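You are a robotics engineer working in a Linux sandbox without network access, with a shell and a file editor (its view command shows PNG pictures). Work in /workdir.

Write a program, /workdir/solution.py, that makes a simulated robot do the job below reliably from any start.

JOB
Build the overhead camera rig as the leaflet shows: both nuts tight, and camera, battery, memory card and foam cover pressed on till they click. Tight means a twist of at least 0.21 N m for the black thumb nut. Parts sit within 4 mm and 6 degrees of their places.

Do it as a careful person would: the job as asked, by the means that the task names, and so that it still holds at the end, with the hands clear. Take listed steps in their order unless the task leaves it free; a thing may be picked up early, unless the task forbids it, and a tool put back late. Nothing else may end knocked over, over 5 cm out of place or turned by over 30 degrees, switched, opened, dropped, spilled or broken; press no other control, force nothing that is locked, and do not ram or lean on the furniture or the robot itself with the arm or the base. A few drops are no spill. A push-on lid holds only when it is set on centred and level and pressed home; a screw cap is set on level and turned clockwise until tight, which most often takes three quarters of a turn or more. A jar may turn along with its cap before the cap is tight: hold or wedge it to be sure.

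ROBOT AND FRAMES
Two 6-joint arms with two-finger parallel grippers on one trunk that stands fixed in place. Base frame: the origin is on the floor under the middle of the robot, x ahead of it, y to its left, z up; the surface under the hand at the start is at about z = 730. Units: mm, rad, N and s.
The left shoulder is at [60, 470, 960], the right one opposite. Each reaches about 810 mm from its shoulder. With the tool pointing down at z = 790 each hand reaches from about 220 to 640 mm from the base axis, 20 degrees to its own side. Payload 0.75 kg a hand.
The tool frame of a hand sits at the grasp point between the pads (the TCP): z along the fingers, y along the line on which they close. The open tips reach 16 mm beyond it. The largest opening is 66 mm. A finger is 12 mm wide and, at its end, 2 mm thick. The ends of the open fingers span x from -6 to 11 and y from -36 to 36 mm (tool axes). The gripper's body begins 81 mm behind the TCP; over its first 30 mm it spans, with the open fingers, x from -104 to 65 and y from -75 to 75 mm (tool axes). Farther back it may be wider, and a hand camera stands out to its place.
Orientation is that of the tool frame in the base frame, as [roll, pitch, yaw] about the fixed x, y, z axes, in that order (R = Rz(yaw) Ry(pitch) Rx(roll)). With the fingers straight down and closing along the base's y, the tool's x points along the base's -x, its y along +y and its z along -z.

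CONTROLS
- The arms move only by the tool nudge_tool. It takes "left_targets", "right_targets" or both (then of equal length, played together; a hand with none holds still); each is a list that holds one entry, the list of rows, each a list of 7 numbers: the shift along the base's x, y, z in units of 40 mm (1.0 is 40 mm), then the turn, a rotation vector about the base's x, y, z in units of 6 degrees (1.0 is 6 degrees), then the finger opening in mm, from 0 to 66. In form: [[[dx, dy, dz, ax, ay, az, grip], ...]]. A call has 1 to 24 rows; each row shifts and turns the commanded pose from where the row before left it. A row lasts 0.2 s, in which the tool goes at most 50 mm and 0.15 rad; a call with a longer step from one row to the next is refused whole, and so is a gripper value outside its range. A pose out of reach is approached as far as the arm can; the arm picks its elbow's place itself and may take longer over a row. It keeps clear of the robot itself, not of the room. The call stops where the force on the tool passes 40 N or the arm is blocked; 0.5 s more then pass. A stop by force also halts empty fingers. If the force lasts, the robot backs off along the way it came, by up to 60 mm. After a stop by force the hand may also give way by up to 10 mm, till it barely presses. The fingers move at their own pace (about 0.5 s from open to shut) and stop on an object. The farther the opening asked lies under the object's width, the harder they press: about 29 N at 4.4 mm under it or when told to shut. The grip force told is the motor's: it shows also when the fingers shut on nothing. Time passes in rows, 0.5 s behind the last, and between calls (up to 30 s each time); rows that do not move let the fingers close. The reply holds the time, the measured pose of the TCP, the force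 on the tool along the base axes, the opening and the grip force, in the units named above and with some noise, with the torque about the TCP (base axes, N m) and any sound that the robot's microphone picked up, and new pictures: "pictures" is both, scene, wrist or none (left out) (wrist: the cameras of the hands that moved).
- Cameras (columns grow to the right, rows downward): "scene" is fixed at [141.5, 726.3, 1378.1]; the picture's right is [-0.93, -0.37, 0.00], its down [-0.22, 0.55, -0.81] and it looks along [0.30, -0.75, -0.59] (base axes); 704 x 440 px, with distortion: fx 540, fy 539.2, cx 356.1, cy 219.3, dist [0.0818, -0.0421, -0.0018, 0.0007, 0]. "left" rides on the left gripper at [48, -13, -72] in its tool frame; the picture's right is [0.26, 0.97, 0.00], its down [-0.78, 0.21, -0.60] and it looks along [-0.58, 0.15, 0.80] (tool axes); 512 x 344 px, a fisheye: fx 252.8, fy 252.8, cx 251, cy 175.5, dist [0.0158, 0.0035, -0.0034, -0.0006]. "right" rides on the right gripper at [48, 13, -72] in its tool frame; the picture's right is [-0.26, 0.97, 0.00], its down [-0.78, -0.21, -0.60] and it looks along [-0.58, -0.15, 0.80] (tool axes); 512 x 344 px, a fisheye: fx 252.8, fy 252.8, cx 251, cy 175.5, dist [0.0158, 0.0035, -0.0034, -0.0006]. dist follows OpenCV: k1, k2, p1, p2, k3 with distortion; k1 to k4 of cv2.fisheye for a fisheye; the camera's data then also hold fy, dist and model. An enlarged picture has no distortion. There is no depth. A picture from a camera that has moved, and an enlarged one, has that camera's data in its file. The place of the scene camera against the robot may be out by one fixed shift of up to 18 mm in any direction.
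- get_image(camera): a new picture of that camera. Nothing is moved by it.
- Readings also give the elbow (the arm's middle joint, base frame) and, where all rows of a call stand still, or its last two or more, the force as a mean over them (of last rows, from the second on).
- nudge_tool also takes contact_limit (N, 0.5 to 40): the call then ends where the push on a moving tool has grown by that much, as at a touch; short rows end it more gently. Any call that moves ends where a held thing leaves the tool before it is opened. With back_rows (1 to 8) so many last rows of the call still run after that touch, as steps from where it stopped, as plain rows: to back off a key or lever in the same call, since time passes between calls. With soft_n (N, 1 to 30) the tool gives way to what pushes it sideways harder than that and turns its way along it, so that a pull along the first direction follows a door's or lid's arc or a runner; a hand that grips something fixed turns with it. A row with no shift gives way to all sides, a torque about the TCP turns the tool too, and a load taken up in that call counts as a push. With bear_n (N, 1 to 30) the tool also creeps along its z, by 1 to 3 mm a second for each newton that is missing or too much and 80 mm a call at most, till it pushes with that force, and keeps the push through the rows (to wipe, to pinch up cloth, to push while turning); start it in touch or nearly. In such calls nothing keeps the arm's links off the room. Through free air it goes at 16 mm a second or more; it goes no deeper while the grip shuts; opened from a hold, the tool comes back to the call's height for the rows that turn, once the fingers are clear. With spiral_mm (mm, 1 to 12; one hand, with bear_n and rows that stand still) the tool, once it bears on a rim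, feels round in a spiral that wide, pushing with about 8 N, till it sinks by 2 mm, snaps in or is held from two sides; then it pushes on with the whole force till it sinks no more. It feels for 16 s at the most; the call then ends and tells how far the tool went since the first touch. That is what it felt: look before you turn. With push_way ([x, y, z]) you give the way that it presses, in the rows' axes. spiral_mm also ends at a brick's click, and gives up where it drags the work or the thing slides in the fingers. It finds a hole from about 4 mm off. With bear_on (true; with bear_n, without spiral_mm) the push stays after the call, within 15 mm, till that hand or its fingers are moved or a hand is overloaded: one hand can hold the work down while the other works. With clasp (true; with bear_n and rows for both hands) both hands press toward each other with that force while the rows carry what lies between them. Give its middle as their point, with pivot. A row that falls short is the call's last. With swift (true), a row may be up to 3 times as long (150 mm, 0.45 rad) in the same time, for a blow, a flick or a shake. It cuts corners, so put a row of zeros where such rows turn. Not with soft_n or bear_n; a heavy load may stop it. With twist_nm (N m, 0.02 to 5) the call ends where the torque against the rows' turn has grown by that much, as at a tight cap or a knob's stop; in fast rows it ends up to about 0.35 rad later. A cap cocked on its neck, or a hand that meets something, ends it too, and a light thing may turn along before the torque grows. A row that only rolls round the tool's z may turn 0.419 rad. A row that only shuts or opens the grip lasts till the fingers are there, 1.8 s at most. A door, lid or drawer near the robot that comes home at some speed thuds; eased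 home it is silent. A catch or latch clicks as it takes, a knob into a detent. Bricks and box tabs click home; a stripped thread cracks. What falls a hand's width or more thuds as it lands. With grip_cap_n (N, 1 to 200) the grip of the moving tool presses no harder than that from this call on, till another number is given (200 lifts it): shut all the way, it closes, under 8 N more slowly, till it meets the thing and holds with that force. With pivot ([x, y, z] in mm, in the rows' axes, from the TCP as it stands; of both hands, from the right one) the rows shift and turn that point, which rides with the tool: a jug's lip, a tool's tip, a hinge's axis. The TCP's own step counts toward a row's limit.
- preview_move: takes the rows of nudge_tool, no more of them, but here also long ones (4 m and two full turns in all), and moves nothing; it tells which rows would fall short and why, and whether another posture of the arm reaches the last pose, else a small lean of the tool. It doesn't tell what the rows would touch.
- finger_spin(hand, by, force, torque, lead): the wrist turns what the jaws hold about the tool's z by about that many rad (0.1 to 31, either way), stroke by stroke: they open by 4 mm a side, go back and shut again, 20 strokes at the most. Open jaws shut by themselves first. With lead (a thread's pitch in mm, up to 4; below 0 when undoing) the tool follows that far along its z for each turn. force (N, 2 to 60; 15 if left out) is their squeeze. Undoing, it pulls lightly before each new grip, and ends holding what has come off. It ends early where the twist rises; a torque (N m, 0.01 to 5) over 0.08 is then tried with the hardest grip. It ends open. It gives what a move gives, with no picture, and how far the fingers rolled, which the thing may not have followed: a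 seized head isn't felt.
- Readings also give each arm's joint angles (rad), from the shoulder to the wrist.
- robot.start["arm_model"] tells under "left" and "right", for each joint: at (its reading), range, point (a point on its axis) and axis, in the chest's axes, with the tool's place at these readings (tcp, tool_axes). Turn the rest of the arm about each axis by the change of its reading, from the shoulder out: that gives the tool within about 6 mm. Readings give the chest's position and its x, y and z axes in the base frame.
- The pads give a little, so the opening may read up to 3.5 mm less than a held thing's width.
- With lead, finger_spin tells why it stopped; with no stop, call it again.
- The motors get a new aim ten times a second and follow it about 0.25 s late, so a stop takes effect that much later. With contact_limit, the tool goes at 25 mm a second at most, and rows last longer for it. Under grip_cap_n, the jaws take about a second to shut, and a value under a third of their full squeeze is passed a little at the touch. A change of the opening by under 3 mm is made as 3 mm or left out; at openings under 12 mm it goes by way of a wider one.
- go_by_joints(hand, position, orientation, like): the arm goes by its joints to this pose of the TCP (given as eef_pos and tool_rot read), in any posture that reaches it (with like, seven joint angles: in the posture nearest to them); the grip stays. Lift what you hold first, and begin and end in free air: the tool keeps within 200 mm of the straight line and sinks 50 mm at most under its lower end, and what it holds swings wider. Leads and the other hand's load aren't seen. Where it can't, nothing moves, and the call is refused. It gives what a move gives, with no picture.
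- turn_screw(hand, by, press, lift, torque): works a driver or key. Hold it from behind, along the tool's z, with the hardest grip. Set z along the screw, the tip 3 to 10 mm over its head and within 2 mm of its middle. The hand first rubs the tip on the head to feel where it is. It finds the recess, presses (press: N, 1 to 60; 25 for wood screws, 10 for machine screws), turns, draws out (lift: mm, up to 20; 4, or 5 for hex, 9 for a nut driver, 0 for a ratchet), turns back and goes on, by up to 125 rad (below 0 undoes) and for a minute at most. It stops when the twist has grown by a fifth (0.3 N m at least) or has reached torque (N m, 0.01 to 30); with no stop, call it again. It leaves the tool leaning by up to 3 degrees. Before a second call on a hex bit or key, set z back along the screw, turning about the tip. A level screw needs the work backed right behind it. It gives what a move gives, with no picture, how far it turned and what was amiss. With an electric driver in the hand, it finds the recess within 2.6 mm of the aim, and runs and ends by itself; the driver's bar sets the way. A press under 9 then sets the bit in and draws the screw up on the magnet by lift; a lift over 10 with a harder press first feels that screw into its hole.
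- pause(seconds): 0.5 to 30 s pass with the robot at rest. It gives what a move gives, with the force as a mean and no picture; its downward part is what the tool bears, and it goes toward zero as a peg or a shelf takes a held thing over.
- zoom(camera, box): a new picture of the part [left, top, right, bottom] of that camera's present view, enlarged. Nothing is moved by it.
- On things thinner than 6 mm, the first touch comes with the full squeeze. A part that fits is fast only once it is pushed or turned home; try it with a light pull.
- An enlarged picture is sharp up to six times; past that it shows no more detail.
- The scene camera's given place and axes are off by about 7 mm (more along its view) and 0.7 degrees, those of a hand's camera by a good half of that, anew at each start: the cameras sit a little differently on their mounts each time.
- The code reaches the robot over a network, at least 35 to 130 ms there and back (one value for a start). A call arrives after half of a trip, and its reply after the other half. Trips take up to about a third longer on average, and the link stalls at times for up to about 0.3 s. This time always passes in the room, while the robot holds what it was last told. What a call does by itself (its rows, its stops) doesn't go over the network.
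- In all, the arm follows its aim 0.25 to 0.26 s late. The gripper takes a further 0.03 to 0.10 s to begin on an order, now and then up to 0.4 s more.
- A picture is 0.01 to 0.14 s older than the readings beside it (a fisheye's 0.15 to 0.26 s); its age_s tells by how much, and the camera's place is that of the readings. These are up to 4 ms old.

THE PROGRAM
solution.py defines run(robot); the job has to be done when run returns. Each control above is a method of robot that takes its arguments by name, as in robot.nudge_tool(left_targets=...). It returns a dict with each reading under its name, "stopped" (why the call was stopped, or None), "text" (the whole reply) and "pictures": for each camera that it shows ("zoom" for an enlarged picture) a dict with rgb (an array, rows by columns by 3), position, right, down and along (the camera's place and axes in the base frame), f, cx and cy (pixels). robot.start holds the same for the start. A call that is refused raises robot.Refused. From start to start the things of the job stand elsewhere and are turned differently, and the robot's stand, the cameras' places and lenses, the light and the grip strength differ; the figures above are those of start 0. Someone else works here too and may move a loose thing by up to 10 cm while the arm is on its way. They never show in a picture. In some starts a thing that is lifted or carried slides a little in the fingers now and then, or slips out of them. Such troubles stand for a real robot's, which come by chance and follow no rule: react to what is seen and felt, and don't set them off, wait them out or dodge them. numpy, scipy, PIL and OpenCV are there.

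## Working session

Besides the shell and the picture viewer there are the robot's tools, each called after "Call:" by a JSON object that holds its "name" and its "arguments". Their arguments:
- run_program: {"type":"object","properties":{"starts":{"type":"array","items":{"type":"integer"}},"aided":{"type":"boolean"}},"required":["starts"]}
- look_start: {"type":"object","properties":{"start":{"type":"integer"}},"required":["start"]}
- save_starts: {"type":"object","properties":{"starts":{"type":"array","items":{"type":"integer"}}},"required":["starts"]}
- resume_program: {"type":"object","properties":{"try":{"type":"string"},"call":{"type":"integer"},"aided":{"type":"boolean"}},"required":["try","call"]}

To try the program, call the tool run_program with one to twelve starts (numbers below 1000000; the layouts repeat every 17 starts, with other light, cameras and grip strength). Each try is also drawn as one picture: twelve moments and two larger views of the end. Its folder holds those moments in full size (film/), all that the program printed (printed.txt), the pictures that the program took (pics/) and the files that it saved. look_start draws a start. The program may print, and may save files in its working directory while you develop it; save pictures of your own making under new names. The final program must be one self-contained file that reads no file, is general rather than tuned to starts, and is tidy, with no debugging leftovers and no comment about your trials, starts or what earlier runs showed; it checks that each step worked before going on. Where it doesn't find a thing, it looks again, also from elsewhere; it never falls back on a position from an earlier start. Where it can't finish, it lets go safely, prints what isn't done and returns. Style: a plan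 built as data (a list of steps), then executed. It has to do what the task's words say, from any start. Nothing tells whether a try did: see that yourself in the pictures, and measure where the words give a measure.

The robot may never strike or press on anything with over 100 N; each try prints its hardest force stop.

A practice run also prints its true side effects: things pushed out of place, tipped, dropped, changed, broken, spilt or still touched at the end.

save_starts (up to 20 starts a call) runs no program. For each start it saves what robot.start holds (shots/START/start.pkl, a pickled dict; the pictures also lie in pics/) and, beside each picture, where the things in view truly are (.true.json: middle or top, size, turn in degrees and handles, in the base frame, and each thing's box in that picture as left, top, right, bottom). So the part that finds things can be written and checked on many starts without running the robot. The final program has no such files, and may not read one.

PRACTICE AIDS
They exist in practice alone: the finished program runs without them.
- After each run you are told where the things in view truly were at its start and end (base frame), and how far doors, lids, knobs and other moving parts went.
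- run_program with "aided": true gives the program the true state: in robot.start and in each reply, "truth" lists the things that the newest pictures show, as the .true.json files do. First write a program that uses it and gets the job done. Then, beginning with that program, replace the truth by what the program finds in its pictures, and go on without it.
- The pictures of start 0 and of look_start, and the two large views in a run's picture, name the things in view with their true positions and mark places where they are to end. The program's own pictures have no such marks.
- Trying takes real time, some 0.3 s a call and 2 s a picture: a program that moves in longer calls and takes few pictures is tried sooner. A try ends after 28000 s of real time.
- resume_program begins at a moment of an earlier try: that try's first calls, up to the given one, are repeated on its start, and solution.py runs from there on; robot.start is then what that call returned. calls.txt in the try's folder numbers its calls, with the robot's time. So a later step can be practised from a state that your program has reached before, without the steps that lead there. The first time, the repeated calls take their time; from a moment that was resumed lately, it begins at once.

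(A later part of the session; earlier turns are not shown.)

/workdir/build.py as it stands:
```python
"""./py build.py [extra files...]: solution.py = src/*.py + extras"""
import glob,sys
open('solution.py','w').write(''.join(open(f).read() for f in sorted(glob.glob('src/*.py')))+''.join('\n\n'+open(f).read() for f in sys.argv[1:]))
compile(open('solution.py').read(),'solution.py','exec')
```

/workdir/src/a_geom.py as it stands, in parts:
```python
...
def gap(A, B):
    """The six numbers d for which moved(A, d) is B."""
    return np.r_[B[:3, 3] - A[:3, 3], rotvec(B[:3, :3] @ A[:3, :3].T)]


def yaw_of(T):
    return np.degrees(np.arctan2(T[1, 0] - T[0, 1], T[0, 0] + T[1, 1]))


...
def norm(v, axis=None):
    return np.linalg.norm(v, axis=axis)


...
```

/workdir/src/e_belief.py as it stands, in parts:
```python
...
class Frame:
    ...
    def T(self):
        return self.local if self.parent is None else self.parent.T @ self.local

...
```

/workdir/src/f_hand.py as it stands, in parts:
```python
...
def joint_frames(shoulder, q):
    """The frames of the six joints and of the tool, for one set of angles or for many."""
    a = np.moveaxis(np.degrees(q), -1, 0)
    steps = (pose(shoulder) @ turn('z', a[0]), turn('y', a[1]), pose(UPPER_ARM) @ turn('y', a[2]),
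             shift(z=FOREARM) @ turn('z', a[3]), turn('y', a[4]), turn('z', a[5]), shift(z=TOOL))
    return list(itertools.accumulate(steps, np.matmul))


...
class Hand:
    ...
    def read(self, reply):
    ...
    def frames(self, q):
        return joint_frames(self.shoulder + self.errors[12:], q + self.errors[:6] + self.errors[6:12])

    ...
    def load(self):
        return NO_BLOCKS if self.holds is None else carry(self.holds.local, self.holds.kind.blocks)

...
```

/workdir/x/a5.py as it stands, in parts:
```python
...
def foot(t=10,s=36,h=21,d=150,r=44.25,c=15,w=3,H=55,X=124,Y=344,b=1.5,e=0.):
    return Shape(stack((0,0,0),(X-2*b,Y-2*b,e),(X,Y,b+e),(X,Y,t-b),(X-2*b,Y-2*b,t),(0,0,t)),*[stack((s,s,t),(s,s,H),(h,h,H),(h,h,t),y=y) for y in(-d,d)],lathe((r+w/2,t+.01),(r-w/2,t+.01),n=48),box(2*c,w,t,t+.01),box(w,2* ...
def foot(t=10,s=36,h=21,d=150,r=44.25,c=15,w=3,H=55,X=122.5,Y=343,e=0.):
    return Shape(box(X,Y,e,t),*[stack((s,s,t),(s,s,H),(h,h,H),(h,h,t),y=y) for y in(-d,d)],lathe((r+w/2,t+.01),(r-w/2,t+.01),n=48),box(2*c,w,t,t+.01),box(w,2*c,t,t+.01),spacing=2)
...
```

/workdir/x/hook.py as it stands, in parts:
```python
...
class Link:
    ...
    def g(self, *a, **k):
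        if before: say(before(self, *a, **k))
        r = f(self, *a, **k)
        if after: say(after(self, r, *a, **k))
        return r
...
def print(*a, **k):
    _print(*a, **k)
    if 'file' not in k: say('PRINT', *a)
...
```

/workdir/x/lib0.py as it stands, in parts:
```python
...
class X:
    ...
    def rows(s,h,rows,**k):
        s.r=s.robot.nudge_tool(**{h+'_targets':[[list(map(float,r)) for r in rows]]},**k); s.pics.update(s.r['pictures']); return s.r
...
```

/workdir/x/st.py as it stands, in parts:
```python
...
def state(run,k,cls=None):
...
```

```bash
cd /workdir && ./py build.py && cat x/t_miss.py && cat > x/t_blk.py <<'EOF'
exec(open('x/st.py').read())
run,c=sys.argv[1],int(sys.argv[2])
R=pickle.load(open('runs/%s/rows.pkl'%run,'rb'))
for n,name,k,r in R:
    if c-2<=n<=c+1 and name in('nudge_tool','go_by_joints'):
        print(n,name,r['stopped'])
        for s in ('left','right'):
            print('  ',s,r[s+'_eef_pos'],r[s+'_tool_rot'],'q',np.delete(r[s+'_joint angles'],2)*np.array([-(1 if s=='left' else -1),1,1,-(1 if s=='left' else -1),1,-(1 if s=='left' else -1)]),'F',r[s+'_ft_force'],'M',r[s+'_moment'],'elbow',r[s+'_elbow'])
EOF
./py x/t_blk.py 046_start118 119; ls runs/046_start118/film
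```

```text
"""t_miss.py run first last : the commanded rows of calls, as joint angles, against where the arm ended"""
exec(open('x/cal.py').read())
np.set_printoptions(precision=2,suppress=True,linewidth=200)
def show(run,a,b,every=2):
    d='runs/'+run; R=pickle.load(open(d+'/rows.pkl','rb')); N={r[0]:r for r in R if r[1] in('nudge_tool','go_by_joints')}
    w=state(d,0); r=N[b]; h=w.left if 'left_targets' in r[2] else w.right
    h.q=None; h.read(N[max(c for c in N if c<a)][3]); q=h.q; T=h.command(q); print(run,h.side,'from',q)
    for c in range(a,b+1):
        if c not in N: continue
        rows=np.array(N[c][2][h.side+'_targets'][0])
        for i,row in enumerate(rows):
            T=moved(T,row[:6]*np.r_[[40]*3,[np.radians(6)]*3]); q=nearest(solve(h.shoulder,T),q)
            if i%every==0 or i==len(rows)-1: print('  ',i,q,T[:3,3].round())
        h.read(N[c][3]); print('  call',c,'ended',h.q,h.pose_read[:3,3],'t',N[c][3]['time'],h.force)
if __name__=='__main__':
    for a in sys.argv[1:]:
        r,x,y=a.split(':'); show(r,int(x),int(y),3)
117 nudge_tool None
   left [378.1, 9.7, 1110.2] [-3.128, 0.67, 2.381] q [-1.02  0.28  1.18  0.17  1.04 -0.29] F [2.2, -3.3, 1.6] M [-0.05, -0.03, -0.02] elbow [134.0, 351.0, 1232.0]
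   right [358.9, 39.3, 1010.9] [-0.8, 1.421, 0.173] q [ 1.07  0.45  1.92  0.12 -0.91 -0.19] F [-0.6, -0.1, -0.2] M [0.0, 0.0, 0.02] elbow [147.8, -308.9, 1204.8]
119 nudge_tool stopped in row 10 (right hand): the arm was blocked; the commanded pose is now the measured one
   left [377.7, 10.0, 1110.3] [-3.129, 0.67, 2.379] q [-1.02  0.28  1.18  0.17  1.04 -0.29] F [1.3, -2.0, 1.3] M [0.08, 0.1, 0.01] elbow [133.1, 351.0, 1232.1]
   right [514.7, -112.6, 928.9] [-0.374, 1.401, -0.148] q [ 0.87  0.72  1.84  0.67 -1.26 -0.42] F [0.3, -0.4, 0.4] M [0.02, -0.07, 0.0] elbow [216.0, -285.1, 1146.9]
120 go_by_joints None
   left [377.6, 10.0, 1110.2] [-3.129, 0.67, 2.379] q [-1.02  0.28  1.18  0.17  1.04 -0.29] F [1.4, -2.2, 2.2] M [0.05, 0.08, 0.05] elbow [133.1, 351.0, 1232.1]
   right [514.7, -112.8, 928.6] [-0.374, 1.401, -0.15] q [ 0.87  0.72  1.84  0.67 -1.26 -0.42] F [-0.8, 0.4, 0.0] M [0.02, -0.07, -0.01] elbow [216.0, -285.1, 1146.9]
00_0s.png
01_38s.png
02_67s.png
03_103s.png
04_149s.png
05_211s.png
06_266s.png
07_367s.png
08_506s.png
09_664s.png
10_741s.png
11_842s.png
```

```bash
cd /workdir && sed -i "s/r,x,y=a.split(':'); show(r,int(x),int(y),3)/r,x,y=a.split(':'); show(r,int(x),int(y),1)/" x/t_miss.py && ./py x/t_miss.py 046_start118:119:119 046_start118:122:122; grep -h -B3 -A1 'did not get\|blocked' runs/046_start{116,122}/log.txt | cut -c1-150; grep -l blocked runs/*/log.txt
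```

```text
046_start118 right from [ 1.07  0.45  1.92  0.12 -0.91 -0.19]
   0 [ 1.04  0.46  1.89  0.18 -0.97 -0.22] [ 384.   29. 1026.]
   1 [ 1.02  0.49  1.88  0.25 -1.01 -0.25] [ 407.   14. 1017.]
   2 [ 0.99  0.53  1.87  0.32 -1.05 -0.28] [ 429.   -2. 1007.]
   3 [ 0.97  0.56  1.86  0.39 -1.1  -0.31] [450. -21. 997.]
   4 [ 0.94  0.59  1.85  0.46 -1.14 -0.34] [470. -41. 986.]
   5 [ 0.92  0.63  1.84  0.52 -1.19 -0.37] [488. -63. 975.]
   6 [ 0.89  0.66  1.83  0.59 -1.23 -0.4 ] [503. -87. 963.]
   7 [ 0.87  0.68  1.83  0.64 -1.26 -0.42] [ 513. -104.  954.]
   8 [ 0.87  0.69  1.82  0.66 -1.28 -0.43] [ 517. -111.  951.]
   9 [ 0.87  0.69  1.82  0.66 -1.28 -0.43] [ 517. -111.  951.]
  call 119 ended [ 0.87  0.72  1.84  0.67 -1.26 -0.42] [ 514.7 -112.6  928.9] t 172.0 [ 0.3 -0.4  0.4]
046_start118 right from [ 0.87  0.72  1.84  0.67 -1.26 -0.42]
   0 [ 0.87  0.69  1.83  0.67 -1.27 -0.42] [ 517. -112.  951.]
   1 [ 0.87  0.69  1.83  0.67 -1.27 -0.42] [ 517. -113.  951.]
   2 [ 0.87  0.69  1.83  0.67 -1.27 -0.42] [ 517. -113.  951.]
  call 122 ended [ 0.87  0.72  1.84  0.67 -1.26 -0.42] [ 514.8 -112.9  929. ] t 175.4 [0.5 0.2 0.4]
 405.4 #341   insert left tilt 60 at [-0.1 14.1 58.6] w4 cost 0.5
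 408.2 #342   REFUSED go_by_joints it found no way there; nothing moved
 408.2 #342     go l q4 0.19 err [-15.5  69.  -23.5] dq [ 0.1  -0.07  0.32 -0.54 -0.43  0.54]
 408.2 #342 PRINT trouble: the left arm did not get where it was sent
 408.2 #343     hold l open 2.9 0.87 0.88 0.88 0.88 0.88 moved [-0.1 -0.6  0.2] [0.  0.2 0.9]
--
 472.0 #383     go l q4 -0.13 err [ 3.4 -2.7  3. ] dq [-0.01  0.   -0.01  0.01 -0.01 -0.01]
 472.0 #383   REFUSED go_by_joints it found no way there; nothing moved
 472.0 #383     go l q4 0.21 err [  9.7 142.2 -36.1] dq [ 0.19 -0.12  0.32 -0.53 -0.35  0.59]
 472.0 #383 PRINT trouble: the left arm did not get where it was sent
 472.0 #384     hold l open 2.8 0.83 0.82 0.82 0.83 0.83 moved [ 0.   0.6 -0. ] [-0.1  0.7  0.1]
 472.0 #384   insert left tilt 54 at [-0.1 14.8 58. ] w4 cost 0.6
 472.0 #384   REFUSED go_by_joints it found no way there; nothing moved
 472.0 #384     go l q4 0.18 err [-18.3 141.4 -23.9] dq [ 0.16 -0.21  0.38 -0.6  -0.32  0.7 ]
 472.0 #384 PRINT trouble: the left arm did not get where it was sent
 472.0 #385     hold l open 2.8 0.82 0.82 0.82 0.82 0.82 moved [0.  0.2 0. ] [-0.   0.2 -0. ]
runs/039_start3/log.txt
runs/046_start118/log.txt
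```

```bash
cd /workdir && cat > x/t_lag3.py <<'EOF'
exec(open('x/st.py').read())
np.set_printoptions(precision=1,suppress=True,linewidth=200)
for d in sorted(glob.glob('runs/04[46]_*')):
    R=pickle.load(open(d+'/rows.pkl','rb')); out=[]
    for n,name,side,r in R:
        if name=='lag':
            sh=np.array([60.,470*(1 if side=='left' else -1),960])
            a,b=joint_frames(sh,r['q'])[-1],joint_frames(sh,r['q']+r['lag'])[-1]; g=gap(a,b)
            out.append((norm(g[:3]),np.degrees(norm(g[3:])),n,side[0],r['kind']))
    out.sort(key=lambda x:-x[0]); print(d[5:],' '.join('%.1f/%.1f#%d%s%s'%o for o in out[:4]),'median %.1f'%np.median([o[0] for o in out]))
EOF
./py x/t_lag3.py; grep -B3 -A3 blocked runs/039_start3/log.txt | cut -c1-170
```

```text
044_start100 34.3/2.8#400rPANEL 32.7/3.4#153lPOST 31.0/3.3#539rBRIDGE 30.6/3.2#958rLENS median 10.3
044_start101 31.5/2.9#188lNone 30.5/3.2#178lNone 27.8/2.8#133lNone 27.0/1.9#108lNone median 11.4
044_start102 37.3/3.8#615lNUT 36.5/2.7#277rPANEL 31.9/3.6#409rBRIDGE 31.0/3.5#778rLENS median 10.6
044_start103 27.0/2.9#61lNone 25.2/2.8#74lPOST 24.2/2.5#63rNone 23.9/2.5#79lPOST median 8.1
044_start104 38.5/3.7#112lPOST 31.9/2.8#418lNone 31.4/3.0#53lNone 29.0/2.9#332lPANEL median 11.1
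044_start105 35.9/3.1#305rPANEL 32.5/3.2#86lPOST 32.2/3.7#709rCAMERA 32.0/3.6#712rCAMERA median 9.4
044_start106 18.9/2.5#65lNone 18.5/2.0#81rNone 16.2/2.2#94lNone 15.3/1.6#59rNone median 8.5
044_start107 19.6/2.9#6lNone 16.3/2.1#102rNone 16.1/1.9#18lNone 14.0/2.3#50lNone median 8.7
044_start108 58.1/5.3#695rNUT 57.8/5.1#693rNUT 57.3/5.6#709rNUT 56.9/5.5#708rNUT median 9.8
044_start109 37.3/3.3#322rPANEL 33.4/3.6#470rBRIDGE 32.2/3.3#118lPOST 31.7/3.5#488rBRIDGE median 10.6
044_start110 35.6/3.7#483rBRIDGE 34.5/3.5#867rCAMERA 34.2/3.7#756rLENS 34.0/2.8#352rPANEL median 11.1
044_start111 39.7/2.8#328rPANEL 36.8/3.4#107lPOST 32.8/3.1#339lNone 32.0/3.4#310lPANEL median 12.1
046_start112 35.8/2.8#370rPANEL 34.0/3.7#503rBRIDGE 34.0/3.6#524rBRIDGE 34.0/3.4#106lPOST median 11.5
046_start113 35.3/3.5#107lPOST 32.9/3.2#160rNone 32.1/3.1#928rMIC 31.1/2.3#474lNUT median 10.8
046_start114 37.1/2.8#315rPANEL 33.7/3.5#461rBRIDGE 33.5/3.4#104lPOST 31.6/3.7#445rBRIDGE median 10.4
046_start115 36.8/3.6#363rPANEL 30.1/3.2#113lPOST 29.5/2.5#242rSLEEVE 27.1/3.1#344lPANEL median 9.7
046_start116 35.8/3.3#856rCAMERA 34.3/3.3#103lPOST 32.3/2.7#298rPANEL 31.7/2.4#475lNUT median 10.6
046_start117 38.5/3.7#359rPANEL 37.3/4.1#822rCAMERA 36.4/4.2#505rBRIDGE 32.8/3.7#499rBRIDGE median 11.1
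046_start118 42.0/2.9#267lNone 34.1/3.6#102lPOST 32.5/2.2#474lNone 26.7/2.8#240rPOST median 10.7
046_start119 35.8/2.8#302rPANEL 28.3/3.2#86lPOST 27.3/2.7#249rNone 27.1/3.0#49lPOST median 9.1
046_start120 39.8/3.3#338rPANEL 35.0/3.8#830rCAMERA 33.0/3.3#827rCAMERA 33.0/3.0#214rSLEEVE median 9.3
046_start121 40.2/4.0#945rCAMERA 38.3/3.6#105lPOST 35.7/3.4#1047rMIC 34.1/3.0#944rCAMERA median 11.2
046_start122 35.0/3.0#336rPANEL 32.5/3.3#84lPOST 31.2/3.4#487rBRIDGE 30.8/3.5#482rBRIDGE median 10.7
046_start123 35.2/3.6#955rCAMERA 34.6/3.4#958rCAMERA 34.5/3.6#961rCAMERA 33.3/3.5#103lPOST median 10.3
1705.2 #1200     glide l err [-0.3 -0.5 10.3 -0.6 -0.8 -0.4] F [-3.2  1.9 -2.3]
1705.2 #1200 PRINT trouble: the camera does not go in
1705.2 #1200   hand_over camera at [512.9 -73.6 991.6]: left tilt 58 at [-0.4 16.9 23.2] w56 cost 0.2 -> right tilt 30 at [  0. -16.  24.] w56 cost 2.8
1708.0 #1201   REPLY stopped in row 5 (left hand): the arm was blocked; the commanded pose is now the measured one ['stops so far: 1']
1708.0 #1202     anchor left [514.0, -28.8, 1000.0] [2.5, -2.4, -2.4] [0.01, -0.04, 0.04]
1708.8 #1202   REPLY None ['stops so far: 1']
1708.8 #1202 PRINT trouble: stopped in row 5 (left hand): the arm was blocked; the commanded pose is now the measured one
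1708.8 #1202 Traceback (most recent call last):
  File "solution.py", line 2275, in run
    carry_out(rig, *([rig.survey], [rig.draw_foot])[k] if k < 0 else (rig.mount, PLAN[k]))
```

```bash
cd /workdir && cat > x/t_lag3.py <<'EOF'
exec(open('x/st.py').read())
np.set_printoptions(precision=1,suppress=True,linewidth=200)
for d in sorted(glob.glob('runs/046_*')):
    R=pickle.load(open(d+'/rows.pkl','rb')); out=[]; N={r[0]:r for r in R if r[1]=='nudge_tool'}
    for n,name,side,r in R:
        if name=='lag' and n in N and side+'_targets' in N[n][2]:
            rows=np.array(N[n][2][side+'_targets'][0])
            if np.abs(rows[-1,:6]).max()>0: continue
            sh=np.array([60.,470*(1 if side=='left' else -1),960])
            a,b=joint_frames(sh,r['q'])[-1],joint_frames(sh,r['q']+r['lag'])[-1]; g=gap(a,b)
            out.append((norm(g[:3]),np.degrees(norm(g[3:])),n,side[0],r['kind'],len(rows)))
    out.sort(key=lambda x:-x[0]); print(d[5:],' '.join('%.1f/%.1f#%d%s%s(%d)'%o for o in out[:4]),'median %.1f'%np.median([o[0] for o in out]))
EOF
./py x/t_lag3.py; sed -n '117,123p' runs/046_start118/calls.txt | cut -c1-250
```

```text
046_start112 26.2/2.9#108lPOST(14) 22.7/2.3#705lNone(3) 22.7/2.9#960rCAMERA(15) 20.5/3.0#6lNone(6) median 10.7
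046_start113 32.9/3.2#160rNone(20) 28.1/2.6#1055lNone(3) 27.9/2.2#1224lNone(10) 21.6/2.5#707rNone(3) median 10.3
046_start114 25.4/2.7#259lPANEL(6) 21.5/2.3#121rPOST(13) 19.4/1.8#185rNone(19) 15.3/1.7#448rBRIDGE(17) median 9.7
046_start115 20.4/2.5#446lDIFFUSER(9) 19.0/1.9#365rPANEL(21) 16.3/1.7#368lNone(6) 16.2/2.1#6lNone(6) median 10.0
046_start116 30.4/3.1#156rNone(22) 28.9/2.8#478rNone(18) 27.7/3.0#241rNone(13) 25.7/2.1#387rNone(15) median 10.0
046_start117 31.7/3.0#175rNone(6) 28.7/2.9#299lPANEL(11) 20.8/1.9#960lNone(14) 20.4/2.5#228rNone(3) median 9.6
046_start118 42.0/2.9#267lNone(3) 32.5/2.2#474lNone(3) 25.8/1.7#372lNone(3) 22.5/2.1#664lNone(9) median 10.7
046_start119 27.3/2.7#249rNone(21) 19.5/2.5#100rPOST(12) 18.2/2.4#386lNone(18) 15.9/2.5#487rNone(9) median 8.1
046_start120 19.3/2.1#118rPOST(9) 15.7/2.1#108rNone(15) 15.5/1.1#903lNone(4) 15.1/1.6#24rNone(17) median 8.8
046_start121 29.8/2.6#708lNone(15) 24.6/2.0#592lNUT(16) 23.4/2.7#870rNone(10) 23.0/2.4#1049rMIC(15) median 10.0
046_start122 25.3/2.6#387lDIFFUSER(19) 25.2/2.6#338rPANEL(20) 19.9/2.2#151rNone(20) 17.5/2.2#309lNone(11) median 10.1
046_start123 30.5/2.9#158rNone(23) 23.5/2.2#1101rFOAM(24) 20.9/2.7#6lNone(6) 19.4/1.9#950lNone(17) median 9.8
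117 168.0 s nudge_tool
118 168.2 s zoom
119 172.0 s nudge_tool
120 172.8 s go_by_joints
121 173.0 s zoom
122 175.4 s nudge_tool
123 176.3 s go_by_joints
```

```bash
cd /workdir && ./py x/t_blk.py 046_start118 158 | head -8; sed -n '/STEP 0/,/STEP 3/p' runs/046_start118/log.txt | grep -v 'judge\|lead\|drive' | cut -c1-170 | head -70; cat > x/t_x.py <<'EOF'
exec(open('x/st.py').read())
np.set_printoptions(precision=3,suppress=True,linewidth=200)
for k in (1,2,3,99):
    w=state('runs/046_start118',k)
    print(k,w.foot.T[:3,3],yaw_of(w.foot.T),w.right.errors,w.left.errors[:6])
EOF
./py x/t_x.py
```

```text
156 nudge_tool None
   left [377.5, 10.2, 1109.3] [-3.129, 0.672, 2.379] q [-1.02  0.28  1.18  0.17  1.03 -0.29] F [-0.9, 0.6, -0.1] M [0.0, 0.01, 0.01] elbow [133.1, 351.8, 1231.9]
   right [512.1, -187.5, 946.8] [3.07, 0.719, -1.583] q [ 0.31  0.53  1.35  0.77  1.2  -1.54] F [-3.2, -0.7, -0.9] M [-0.01, -0.07, -0.02] elbow [253.0, -407.0, 1189.1]
157 nudge_tool None
   left [377.5, 10.1, 1109.3] [-3.129, 0.672, 2.379] q [-1.02  0.28  1.18  0.17  1.03 -0.29] F [-0.6, -0.2, -0.6] M [-0.03, 0.01, -0.02] elbow [133.1, 351.8, 1231.9]
   right [513.6, -168.6, 931.7] [-3.128, 0.74, -1.438] q [ 0.34  0.58  1.32  0.79  1.17 -1.65] F [-2.8, -1.2, -1.0] M [-0.04, 0.02, 0.03] elbow [262.1, -398.0, 1178.1]
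158 nudge_tool None
   left [438.3, -142.3, 879.7] [-2.384, 0.272, -2.781] q [-1.04  0.98  0.78  0.13  0.59 -1.37] F [-2.8, 4.8, 0.8] M [0.09, -0.01, -0.04] elbow [203.7, 226.2, 1076.2]
   0.0 #0 STEP 0 survey cpu 1
   4.5 #5     go l q4 1.56 err [-0.2  0.1  0. ] dq [-0. -0.  0. -0. -0. -0.]
   6.4 #9     look l 
  10.5 #10     go r q4 1.48 err [-0.1 -0.  -0.2] dq [-0. -0.  0.  0. -0. -0.]
  12.4 #12     look r bridge 0.68 (57.7,5.5); foot 0.67 (9.8,4.3)
  18.2 #14     look l bridge 0.73 (12.8,1.3); foot 0.88 (4.2,0.8)
  24.1 #16     look r bridge 0.73 (27.5,3.0); foot 0.87 (7.0,1.7)
  29.0 #20   scan left missing ['camera', 'light panel', 'lens', 'sleeve', 'foam cover', 'nut', 'nut']
  37.8 #25   scan right missing ['light panel', 'lens', 'sleeve', 'nut']
  46.7 #29   scan left missing ['lens', 'nut']
  53.3 #33   scan right missing []
  57.9 #35   scan left missing []
  61.4 #37   scan right missing []
  61.4 #37 STEP 1 foot cpu 14
  65.6 #39     look l foot 0.85 (1.1,0.2)
  66.7 #40     glide l err [ 0.5 -1.   2.  -0.2 -0.1 -0.2] F [-3.5  2.8  0.5]
  66.7 #41     look l foot 0.86 (0.5,0.1)
  68.5 #42     glide l err [ 0.3  0.6  0.2 -0.2  0.1  0. ] F [-3.4  2.6  0.8]
  75.1 #45     look r foot 0.77 (3.9,0.5)
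  76.3 #46     glide r err [ 0.5 -0.3  1.4 -0.1 -0.2  0.2] F [1.7 1.3 0.4]
  76.3 #47     look r foot 0.77 (0.4,0.1)
  78.2 #48     glide r err [ 0.2 -0.2  1.6  0.2 -0.1 -0.1] F [-2.7 -1.8  1.2]
  79.1 #49     glide r err [ 0.5 -0.6 -0.3 -0.  -0.2 -0.2] F [-4.7 -2.3  0.9]
  80.8 #50     shut 35.9 (w 36) force 26.8
  82.4 #51     shut 35.9 (w 36) force 27.2
  84.9 #52     glide l err [ 5.2  3.6 -1.8  0.5 -0.4 -0.3] F [10.9 -8.6 -3.8] r err [ 1.7  3.5 -1.4  0.3 -0.1 -0.9] F [12.   8.7 -5.7]
  87.8 #54     glide l err [-1.2  0.6 -4.1  0.3  0.2 -0.2] F [ 2.9 -2.3 -2.6]
  90.8 #56     glide r err [-0.6 -0.7 -3.3 -0.1  0.  -0. ] F [ 4.   2.3 -2.1]
  90.8 #57     look l foot 0.86 (0.5,0.9)
  90.8 #58     look r foot 0.76 (1.3,0.1)
  90.8 #58 STEP 2 left post cpu 15
  90.8 #58   pick post at [630.7 314.8 746.8]: left tilt 83 at [  0.   0. 120.] w20 cost 0.1
  94.8 #60     go l q4 -0.25 err [ 1.3 -2.6 -3.4] dq [-0.    0.01 -0.02  0.    0.02 -0.  ]
  97.4 #62     look l post 0.87 (2.8,1.0)
  98.5 #63     glide l err [ 0.3 -1.8  0.7  0.   0.  -0.1] F [-1.1  0.1  1.8]
  98.5 #64     look l post 0.88 (0.6,0.5)
 100.2 #65     glide l err [ 0.9  1.6  1.5 -0.1 -0.4 -0. ] F [-1.8  1.   0.8]
 101.1 #66     glide l err [-0.4 -1.4  0.2  0.2 -0.  -0. ] F [-0.9 -0.4 -0.3]
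 102.7 #67     shut 19.3 (w 20) force 32.8
 104.6 #68     glide l err [ 0.2 -0.1 -2.  -0.   0.   0.1] F [ 3.2 -2.  -3. ]
 104.6 #69     hold l open 19.3 0.93 0.93 0.93 0.93 0.93 moved [-0.7 -0.3  0.3] [ 0.1 -0.7 -1.4]
 104.6 #69   insert left tilt 82 at [ -0.4  -0.7 118.6] w20 cost 0.1
 112.1 #73     hold l open 19.3 0.91 0.91 0.91 0.91 0.92 0.73 0.73 0.73 0.73 0.73 moved [ 1.  -0.  -0.3] [-0.7  0.7 -0.3]
 112.1 #74     look l post 0.78 (2.3,0.5)
 112.1 #75     look r post 0.80 (0.5,0.2); foot 0.90 (0.6,0.1)
 112.1 #75    watch h 12.8 error [3.08 1.76]
 115.0 #76     glide l err [-0.2 -0.3  0.5  0.   0.2 -0.3] F [-1.6  2.   0.6]
 115.0 #77     look l post 0.76 (0.3,0.1)
 115.0 #78     look r post 0.81 (0.1,0.2); foot 0.90 (0.3,0.0)
 115.0 #78    watch h 6.9 error [0.65 0.58]
 116.3 #79     glide l err [ 0.3 -0.3  0.8 -0.   0.  -0. ] F [-1.3  3.3  0.9]
 116.3 #80     look l post 0.76 (0.2,0.0)
 116.3 #81     look r post 0.82 (0.1,0.1); foot 0.91 (0.2,0.0)
 116.3 #81    watch h 5.6 error [0.6  0.24]
 116.3 #81    slide from 50.6 error [0.6  0.24]
 116.3 #81    lowest -3.0
 123.8 #88    slid True to 1.2 error [2.99 0.75]
 123.8 #89     look l post 0.79 (0.4,0.3)
 126.9 #91     glide l err [ 0.  -0.3 -3.9  0.2 -0.1 -0.1] F [ 2.4 -1.8 -2.2]
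 126.9 #93    seen height 0.9 off [-0.4  0.5  0.9 -0.   0.1  2.5] foot 0.85 (0.8,0.1); post 0.76 (0.7,0.4)
 126.9 #93 STEP 3 right post cpu 18
1 [567.95  -17.522 742.333] 1.5377175822884277 [-0.05  -0.015  0.01   0.18  -0.045 -0.029 -0.     0.002  0.001  0.001 -0.001  0.001  0.082 -5.283  1.94 ] [ 0.017 -0.004  0.004 -0.025  0.003  0.044]
2 [532.859 -24.29  742.473] 0.5144295296701508 [-0.048 -0.01   0.007  0.18  -0.043 -0.026  0.     0.002  0.001  0.001  0.001  0.     0.333 -5.834  2.603] [ 0.017 -0.004  0.001 -0.025  0.004  0.045]
3 [533.119 -26.296 742.455] 0.6880425951492806 [-0.044 -0.009  0.004  0.179 -0.04  -0.023  0.001  0.     0.    -0.     0.002  0.001  0.609 -7.353  2.475] [ 0.014  0.003 -0.005 -0.024  0.005  0.044]
99 [533.205 -24.716 742.013] 0.5754104084828314 [-0.045 -0.008  0.004  0.179 -0.039 -0.025  0.    -0.     0.    -0.     0.003  0.     0.61  -7.139  2.151] [ 0.015 -0.001 -0.004 -0.027  0.006  0.047]
```

```bash
cd /workdir && cat > x/t_lag3.py <<'EOF'
exec(open('x/st.py').read())
np.set_printoptions(precision=1,suppress=True,linewidth=200)
for d in sorted(glob.glob('runs/046_*')+glob.glob('runs/044_*')):
    R=pickle.load(open(d+'/rows.pkl','rb')); out=[]; N={r[0]:r for r in R if r[1]=='nudge_tool'}
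    try: w=state(d,int(sorted(os.listdir(d+'/state'))[-1][:2]))
    except Exception as e: print(d,e); continue
    for n,name,side,r in R:
        if name=='lag' and n in N and side+'_targets' in N[n][2]:
            rows=np.array(N[n][2][side+'_targets'][0]); h=getattr(w,side)
            a,b=h.frames(r['q'])[-1],joint_frames(h.shoulder,r['q']+r['lag'])[-1]; g=gap(a,b)
            out.append((norm(g[:3]),np.degrees(norm(g[3:])),n,side[0],'*' if np.abs(rows[-1,:6]).max()==0 else ' '))
    out.sort(key=lambda x:-x[0]); print(d[5:],' '.join('%.0f/%.0f#%d%s%s'%o for o in out[:3]),'| still:',' '.join('%.0f/%.0f#%d%s%s'%o for o in [o for o in out if o[-1]=='*'][:3]),'median %.0f'%np.median([o[0] for o in out]))
    if '118' in d:
        h=w.right; q=np.array([0.87,0.72,1.84,0.67,-1.26,-0.42]); g=gap(h.frames(q)[-1],joint_frames(h.shoulder,np.array([0.87,0.69,1.82,0.66,-1.28,-0.43]))[-1]); print('   blocked',norm(g[:3]),np.degrees(norm(g[3:])))
EOF
sed -i '1a import os' x/t_lag3.py; ./py x/t_lag3.py
```

```text
044_start100 36/4#400r  35/5#987l* 34/3#153l  | still: 35/5#987l* 27/3#287l* 25/3#404l* median 14
044_start101 47/7#66r* 44/7#15r* 43/7#194r* | still: 47/7#66r* 44/7#15r* 43/7#194r* median 20
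044_start102 33/3#615l  32/3#277r  28/3#80l  | still: 21/3#617l* 19/2#349l* 19/2#187r* median 9
044_start103 29/3#74l  28/4#61l  25/6#79l* | still: 25/6#79l* 20/5#76l* 16/5#82l* median 9
044_start104 42/6#322l  37/7#418l* 36/4#350r* | still: 37/7#418l* 36/4#350r* 33/7#372l* median 18
044_start105 38/5#305r  36/2#86l  35/6#709r  | still: 30/5#152r* 21/4#396r* 21/4#842r* median 10
044_start106 21/6#79r* 21/6#77r* 19/2#52l* | still: 21/6#79r* 21/6#77r* 19/2#52l* median 11
044_start107 37/5#6l* 31/6#75l* 28/5#96l* | still: 37/5#6l* 31/6#75l* 28/5#96l* median 17
044_start108 54/9#695r* 54/9#693r  53/9#709r  | still: 54/9#695r* 43/9#735r* 19/3#6l* median 10
044_start109 43/7#118l  36/3#322r  32/5#191l  | still: 31/4#618l* 31/4#326l* 29/6#523l* median 15
044_start110 35/3#352r  35/4#756r  35/3#952r  | still: 23/3#136r* 19/4#87l* 18/4#391l* median 11
044_start111 39/8#107l  39/5#328r  38/7#310l  | still: 37/8#339l* 35/7#599l* 34/7#336l* median 16
046_start112 37/4#106l  35/5#370r  34/5#70l  | still: 30/4#108l* 29/5#1128l* 27/4#1097l* median 14
046_start113 39/5#107l  32/5#294l  32/3#474l  | still: 30/4#1055l* 28/2#160r* 27/3#1224l* median 14
046_start114 42/5#315r  35/6#113r  34/6#461r  | still: 29/4#121r* 28/5#185r* 23/4#155r* median 13
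046_start115 50/7#363r  41/5#242r  33/6#61r  | still: 32/6#365r* 28/6#247r* 27/5#183r* median 16
046_start116 36/3#856r  35/4#103l  31/4#434r  | still: 27/3#387r* 24/5#156r* 24/4#478r* median 11
046_start117 41/5#359r  37/5#822r  37/6#505r  | still: 35/4#299l* 32/5#808l* 31/4#175r* median 16
046_start118 61/12#111r  60/12#109r* 59/12#113r  | still: 60/12#109r* 53/11#71r* 47/3#267l* median 26
   blocked 74.39318403181112 13.218933623042805
046_start119 33/4#302r  28/2#86l  25/2#191l  | still: 25/3#249r* 19/2#386l* 18/2#100r* median 9
046_start120 41/4#338r  33/4#214r  32/4#830r  | still: 24/4#903l* 23/3#238l* 21/4#861l* median 10
046_start121 45/4#945r  42/6#328l  42/6#708l* | still: 42/6#708l* 30/6#1018l* 29/7#932l* median 17
046_start122 39/5#336r  37/3#84l  33/5#487r  | still: 29/4#338r* 26/5#387l* 24/4#151r* median 14
046_start123 41/5#1003r  39/5#1000r  38/6#216r  | still: 29/5#120r* 29/6#158r* 27/6#283r* median 12
```

```bash
cd /workdir && cat x/ov.py; ./py x/ov.py 046_start118 3 1 143 144 147 149 155 161; sed -n '/243.8 #169/,$p' runs/046_start118/log.txt | grep -v 'look\|glide\|watch' | head -30 | cut -c1-160
```

```text
"""ov.py run cols scale call call ... : overlays montage"""
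from dev import *
run=glob.glob('runs/%s_*'%sys.argv[1].zfill(3) if '_' not in sys.argv[1] else 'runs/'+sys.argv[1])[0]
ims=[]
for c in sys.argv[4:]:
    f=glob.glob(run+'/o/%04d*'%int(c))
    if f: im=cv2.imread(f[0]); cv2.putText(im,f[0].split('/')[-1][:5],(4,18),0,.6,(0,255,255),2); ims.append(im)
grid(ims,int(sys.argv[2]),scale=float(sys.argv[3]))
 244.6 #170    slide from 48.9 error [0.16 0.1 ]
 244.6 #170    lowest -3.0
 245.5 #171     lead1 z 944.0 err [ 0.2 -0.   0.5 -0.1 -0.2  0.1] F [0.3 0.6 0.1] M [0.   0.06 0.1 ]
 246.4 #172     lead1 z 940.5 err [-0.4 -0.2  1.3  0.1 -0.2 -0.1] F [ 1.   0.  -0.7] M [0.02 0.06 0.09]
 247.2 #173     lead1 z 937.0 err [-0.3  0.3  0.9  0.  -0.  -0.1] F [ 0.8 -0.2 -0.6] M [0.01 0.11 0.09]
 248.1 #174     lead1 z 933.5 err [-0.6  0.2  1.2 -0.  -0.1 -0.2] F [0.2 0.2 1.2] M [0.03 0.05 0.04]
 249.4 #175     lead1 z 913.5 err [ 0.3  2.5  9.6  1.  -0.2 -0.4] F [ 0.  -1.1  7.6] M [-0.07  0.19  0.12]
 251.7 #176     lead8 z 923.1 err [-1.   1.2 -0.5 -0.  -0.   0. ] F [2.7 1.6 0.8] M [0.09 0.02 0.01]
 254.0 #177     lead8 z 923.1 err [-1.   0.9 -0.6 -0.3 -0.  -0.2] F [3.4 1.3 1.6] M [-0.04  0.07  0.08]
 256.3 #178     lead8 z 923.1 err [-0.8 -0.1 -0.4 -0.1  0.1  0. ] F [2.9 0.6 2.6] M [-0.05  0.16  0.07]
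 256.3 #178    slid False to 24.1 error [2.66 0.16]
 257.5 #181     hold r open 19.1 0.72 0.72 0.72 0.72 0.71 0.90 0.90 0.91 0.92 0.90 moved [ 0.2  0.9 -0.4] [ 0.1 -0.  -0.9]
 263.0 #190    slide from 47.2 error [0.77 0.19]
 263.0 #190    lowest -3.0
 264.0 #191     lead1 z 942.1 err [-0.1 -0.3  0.1  0.1 -0.1 -0. ] F [ 1.3  0.9 -0.1] M [-0.04  0.11  0.09]
 264.9 #192     lead1 z 938.6 err [-0.6 -0.2  2.7  0.  -0.1 -0.2] F [-0.1 -0.5  0.2] M [-0.01  0.13  0.07]
 265.7 #193     lead1 z 935.1 err [-0.6  0.   2.  -0.  -0.2 -0.2] F [0.9 0.5 0.8] M [0.04 0.1  0.1 ]
 266.6 #194     lead1 z 931.6 err [-0.3  0.2  2.9 -0.  -0.1 -0.2] F [-0.3  0.6  0.7] M [-0.01  0.16  0.05]
 267.9 #195     lead1 z 911.6 err [ 1.1  2.5 11.9  0.9 -0.2 -0.5] F [-0.2 -0.5  8.1] M [-0.05  0.31  0.09]
 270.2 #196     lead8 z 923.5 err [-1.4  0.8 -0.5 -0.3 -0.   0.1] F [2.9 2.2 0.7] M [0.06 0.1  0.05]
 272.4 #197     lead8 z 923.5 err [-1.2  0.4 -0.2 -0.2 -0.   0.2] F [ 2.7  1.1 -0.4] M [0.04 0.09 0.1 ]
 274.7 #198     lead8 z 923.5 err [-0.7 -0.8 -0.3 -0.3  0.3  0.1] F [2.3 0.7 0.9] M [0.   0.11 0.01]
 274.7 #198    slid False to 24.8 error [1.63 0.43]
 276.0 #201     hold r open 19.1 0.73 0.73 0.73 0.73 0.72 0.89 0.89 0.89 0.89 0.90 moved [ 0.   0.7 -0.2] [ 0.2  0.  -0.5]
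 281.3 #210    slide from 49.9 error [0.48 0.2 ]
 281.3 #210    lowest -3.0
 282.2 #211     lead1 z 944.7 err [-0.5 -0.5  0.6  0.1 -0.  -0.1] F [-0.7  0.1 -0.9] M [0.02 0.04 0.02]
 283.0 #212     lead1 z 941.2 err [-0.6 -0.4  1.  -0.2  0.1 -0.1] F [-0.7 -1.1  0.3] M [-0.01  0.06  0.07]
 283.9 #213     lead1 z 937.7 err [-0.1 -0.   1.9 -0.1 -0.2 -0.1] F [0.2 0.2 0.5] M [0.03 0.05 0.07]
 284.7 #214     lead1 z 934.2 err [ 0.   0.2  2.5 -0.2 -0.1 -0.2] F [0.5 0.  0.3] M [0.   0.09 0.07]
```

View /workdir/v/m1.png

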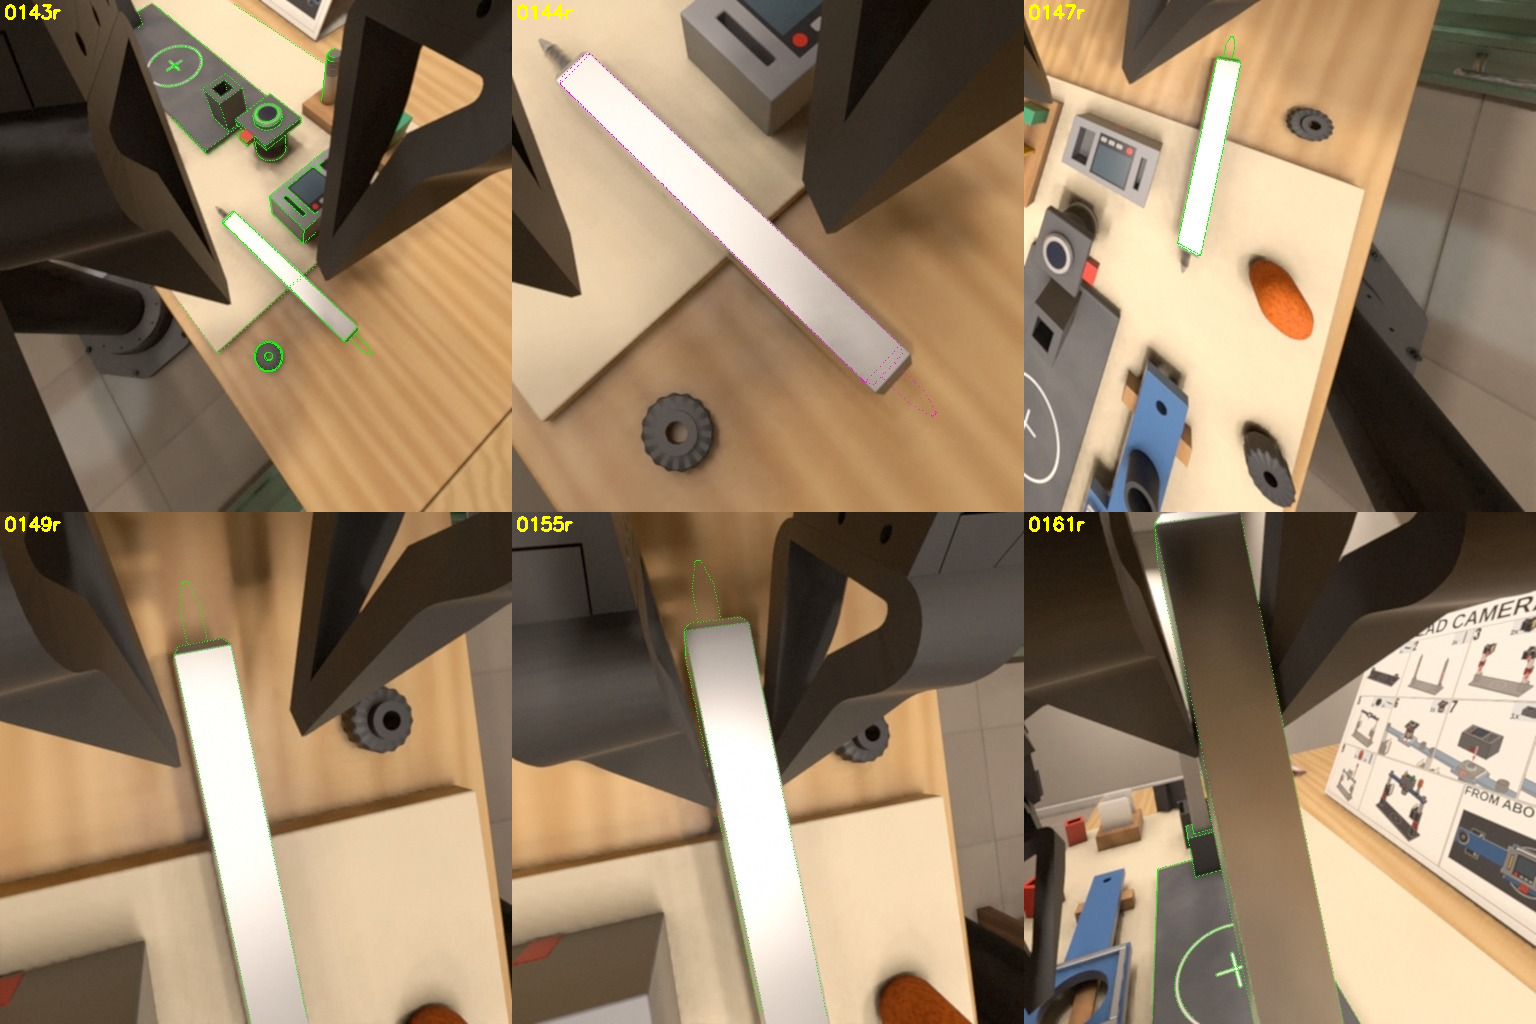

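```bash
cd /workdir && for s in 112 113 116 117 120 121 122 123; do echo "== $s"; awk '/turning/{printf "\n  %s %s %s swing %s %s: ",$4,$6,$(NF-3),$(NF-1),$NF} /twist/{t=($4=="TEST")?"T":""; for(i=1;i<=NF;i++) if($i=="borne") printf "%s%d ",t,$(i+1)*100} /PRINT/{printf "[%s]",$5" "$6" "$7" "$8" "$9" "$10}' runs/046_start$s/log.txt | sed 's/np.int64//g' | cut -c1-260 | grep swing; done
```

```text
== 112
  left 15 0.8 swing ((72), (-48)): 4 5 6 16 T5 8 6 4 4 7 7 16 T7 4 16 T2 16 T3 7 5 16 T2 4 16 T4 6 4 16 T2 4 16 T5 44 T27 T21 T24 T18 T16 T16 16 [the left nut does not get]
  left 15 0.9 swing ((72), (-48)): 34 T19 T18 T19 T23 T19 T44 T24 T22 T26 T21 T28 T25 T28 T25 T26 T28 T28 T26 T26 T26 T28 T24 T30 T33 
  right 8 -0.4 swing ((78), (-90)): 7 5 16 T5 5 4 1 2 5 5 6 2 2 10 7 24 T36 T37 
== 113
  left 15 0.7 swing ((72), (-54)): 6 7 5 4 3 6 8 7 16 T3 6 4 0 3 0 4 6 5 16 T3 5 45 T56 T42 
  right 8 1.0 swing ((84), (-78)): 4 16 T4 4 16 T5 3 8 4 1 16 T0 16 T8 3 16 T4 5 3 16 T6 16 T3 16 T4 4 16 T4 16 T4 16 T2 [the right nut does not get]
  right 8 0.8 swing ((84), (-78)): 6 5 16 15 16 T21 T28 T27 T28 T28 T31 T28 T31 T30 [the foam cover does not go][the foam cover does not go][the foam cover does not go][the foam cover does not go]
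== 116
  left 15 0.8 swing ((66), (-48)): 6 4 8 3 6 4 3 16 T0 6 16 T2 3 1 16 T10 3 16 T4 4 16 T4 3 16 T2 8 4 5 0 7 39 T40 T38 
  right 8 0.1 swing ((90), (-90)): 16 T2 16 T5 2 16 T4 3 3 4 16 T3 16 T3 3 1 4 16 T1 7 16 T6 1 6 16 T4 16 T6 16 T27 [the right nut does not get]
  right 8 0.1 swing ((90), (-90)): 16 T28 T27 T31 T32 
== 117
  left 45 1.9 swing ((90), (-6)): 16 11 16 T11 6 5 8 16 T11 9 13 8 10 9 10 6 11 10 11 16 T13 10 11 5 9 8 9 27 T26 T50 T69 
  right 8 -0.1 swing ((90), (-90)): 6 2 3 6 16 T4 6 4 2 16 T3 5 4 16 T8 16 T3 5 5 16 T53 T57 
== 120
  left 8 -0.0 swing ((90), (-54)): 4 4 6 16 T2 3 4 5 3 16 T3 2 16 T5 4 8 16 T2 4 3 5 34 T41 T52 
  right 8 -0.2 swing ((90), (-90)): 5 16 T2 5 16 T1 16 T3 3 16 T3 6 1 2 16 T3 16 T4 0 4 16 T4 16 T7 16 T4 4 2 16 T3 [the right nut does not get]
  right 8 -0.3 swing ((90), (-90)): 2 16 T30 T32 
== 121
  left 45 1.8 swing ((90), (-6)): 12 11 5 15 6 6 6 7 10 8 8 16 T9 6 13 8 16 T11 14 7 6 6 8 8 8 5 35 T40 T36 
  right 15 0.8 swing ((72), (-54)): 6 16 T7 7 6 16 T8 11 16 T1 16 T2 6 16 T6 16 T5 5 16 T5 16 T4 4 6 8 8 16 T5 16 T4 16 T4 7 5 16 T6 7 48 [the right nut does not get]
  right 15 0.7 swing ((60), (-66)): 57 T44 T42 [the lens is not where it]
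== 122
  left 38 1.1 swing ((90), (-18)): 16 T9 10 7 15 12 7 16 T13 11 10 11 10 17 T13 9 8 8 10 11 15 8 11 13 28 T39 T36 
  right 8 -0.2 swing ((90), (-90)): 6 6 2 0 2 16 T1 4 4 3 4 16 T3 0 3 1 16 T39 T46 
== 123
  left 23 1.2 swing ((84), (-36)): 7 16 T2 16 T4 2 16 T9 16 T4 16 T5 4 16 T7 2 7 8 6 5 16 T3 16 T1 8 6 7 4 9 16 T4 5 7 12 37 T48 T46 
  right 8 0.3 swing ((84), (-90)): 1 7 8 16 T0 9 16 T1 4 6 16 T2 8 16 T3 16 T2 16 T6 3 16 T2 3 16 T5 16 T1 16 T2 16 [the right nut does not get]
  right 8 0.3 swing ((84), (-90)): [the fingers do not get round]
  right 8 0.3 swing ((84), (-90)): 6 16 T3 4 45 T18 T24 T12 53 T21 T22 T23 T22 T23 T24 T23 T27 T30 T27 T24 T23 T31 T27 T30 T26 T28 T32 T31 
```

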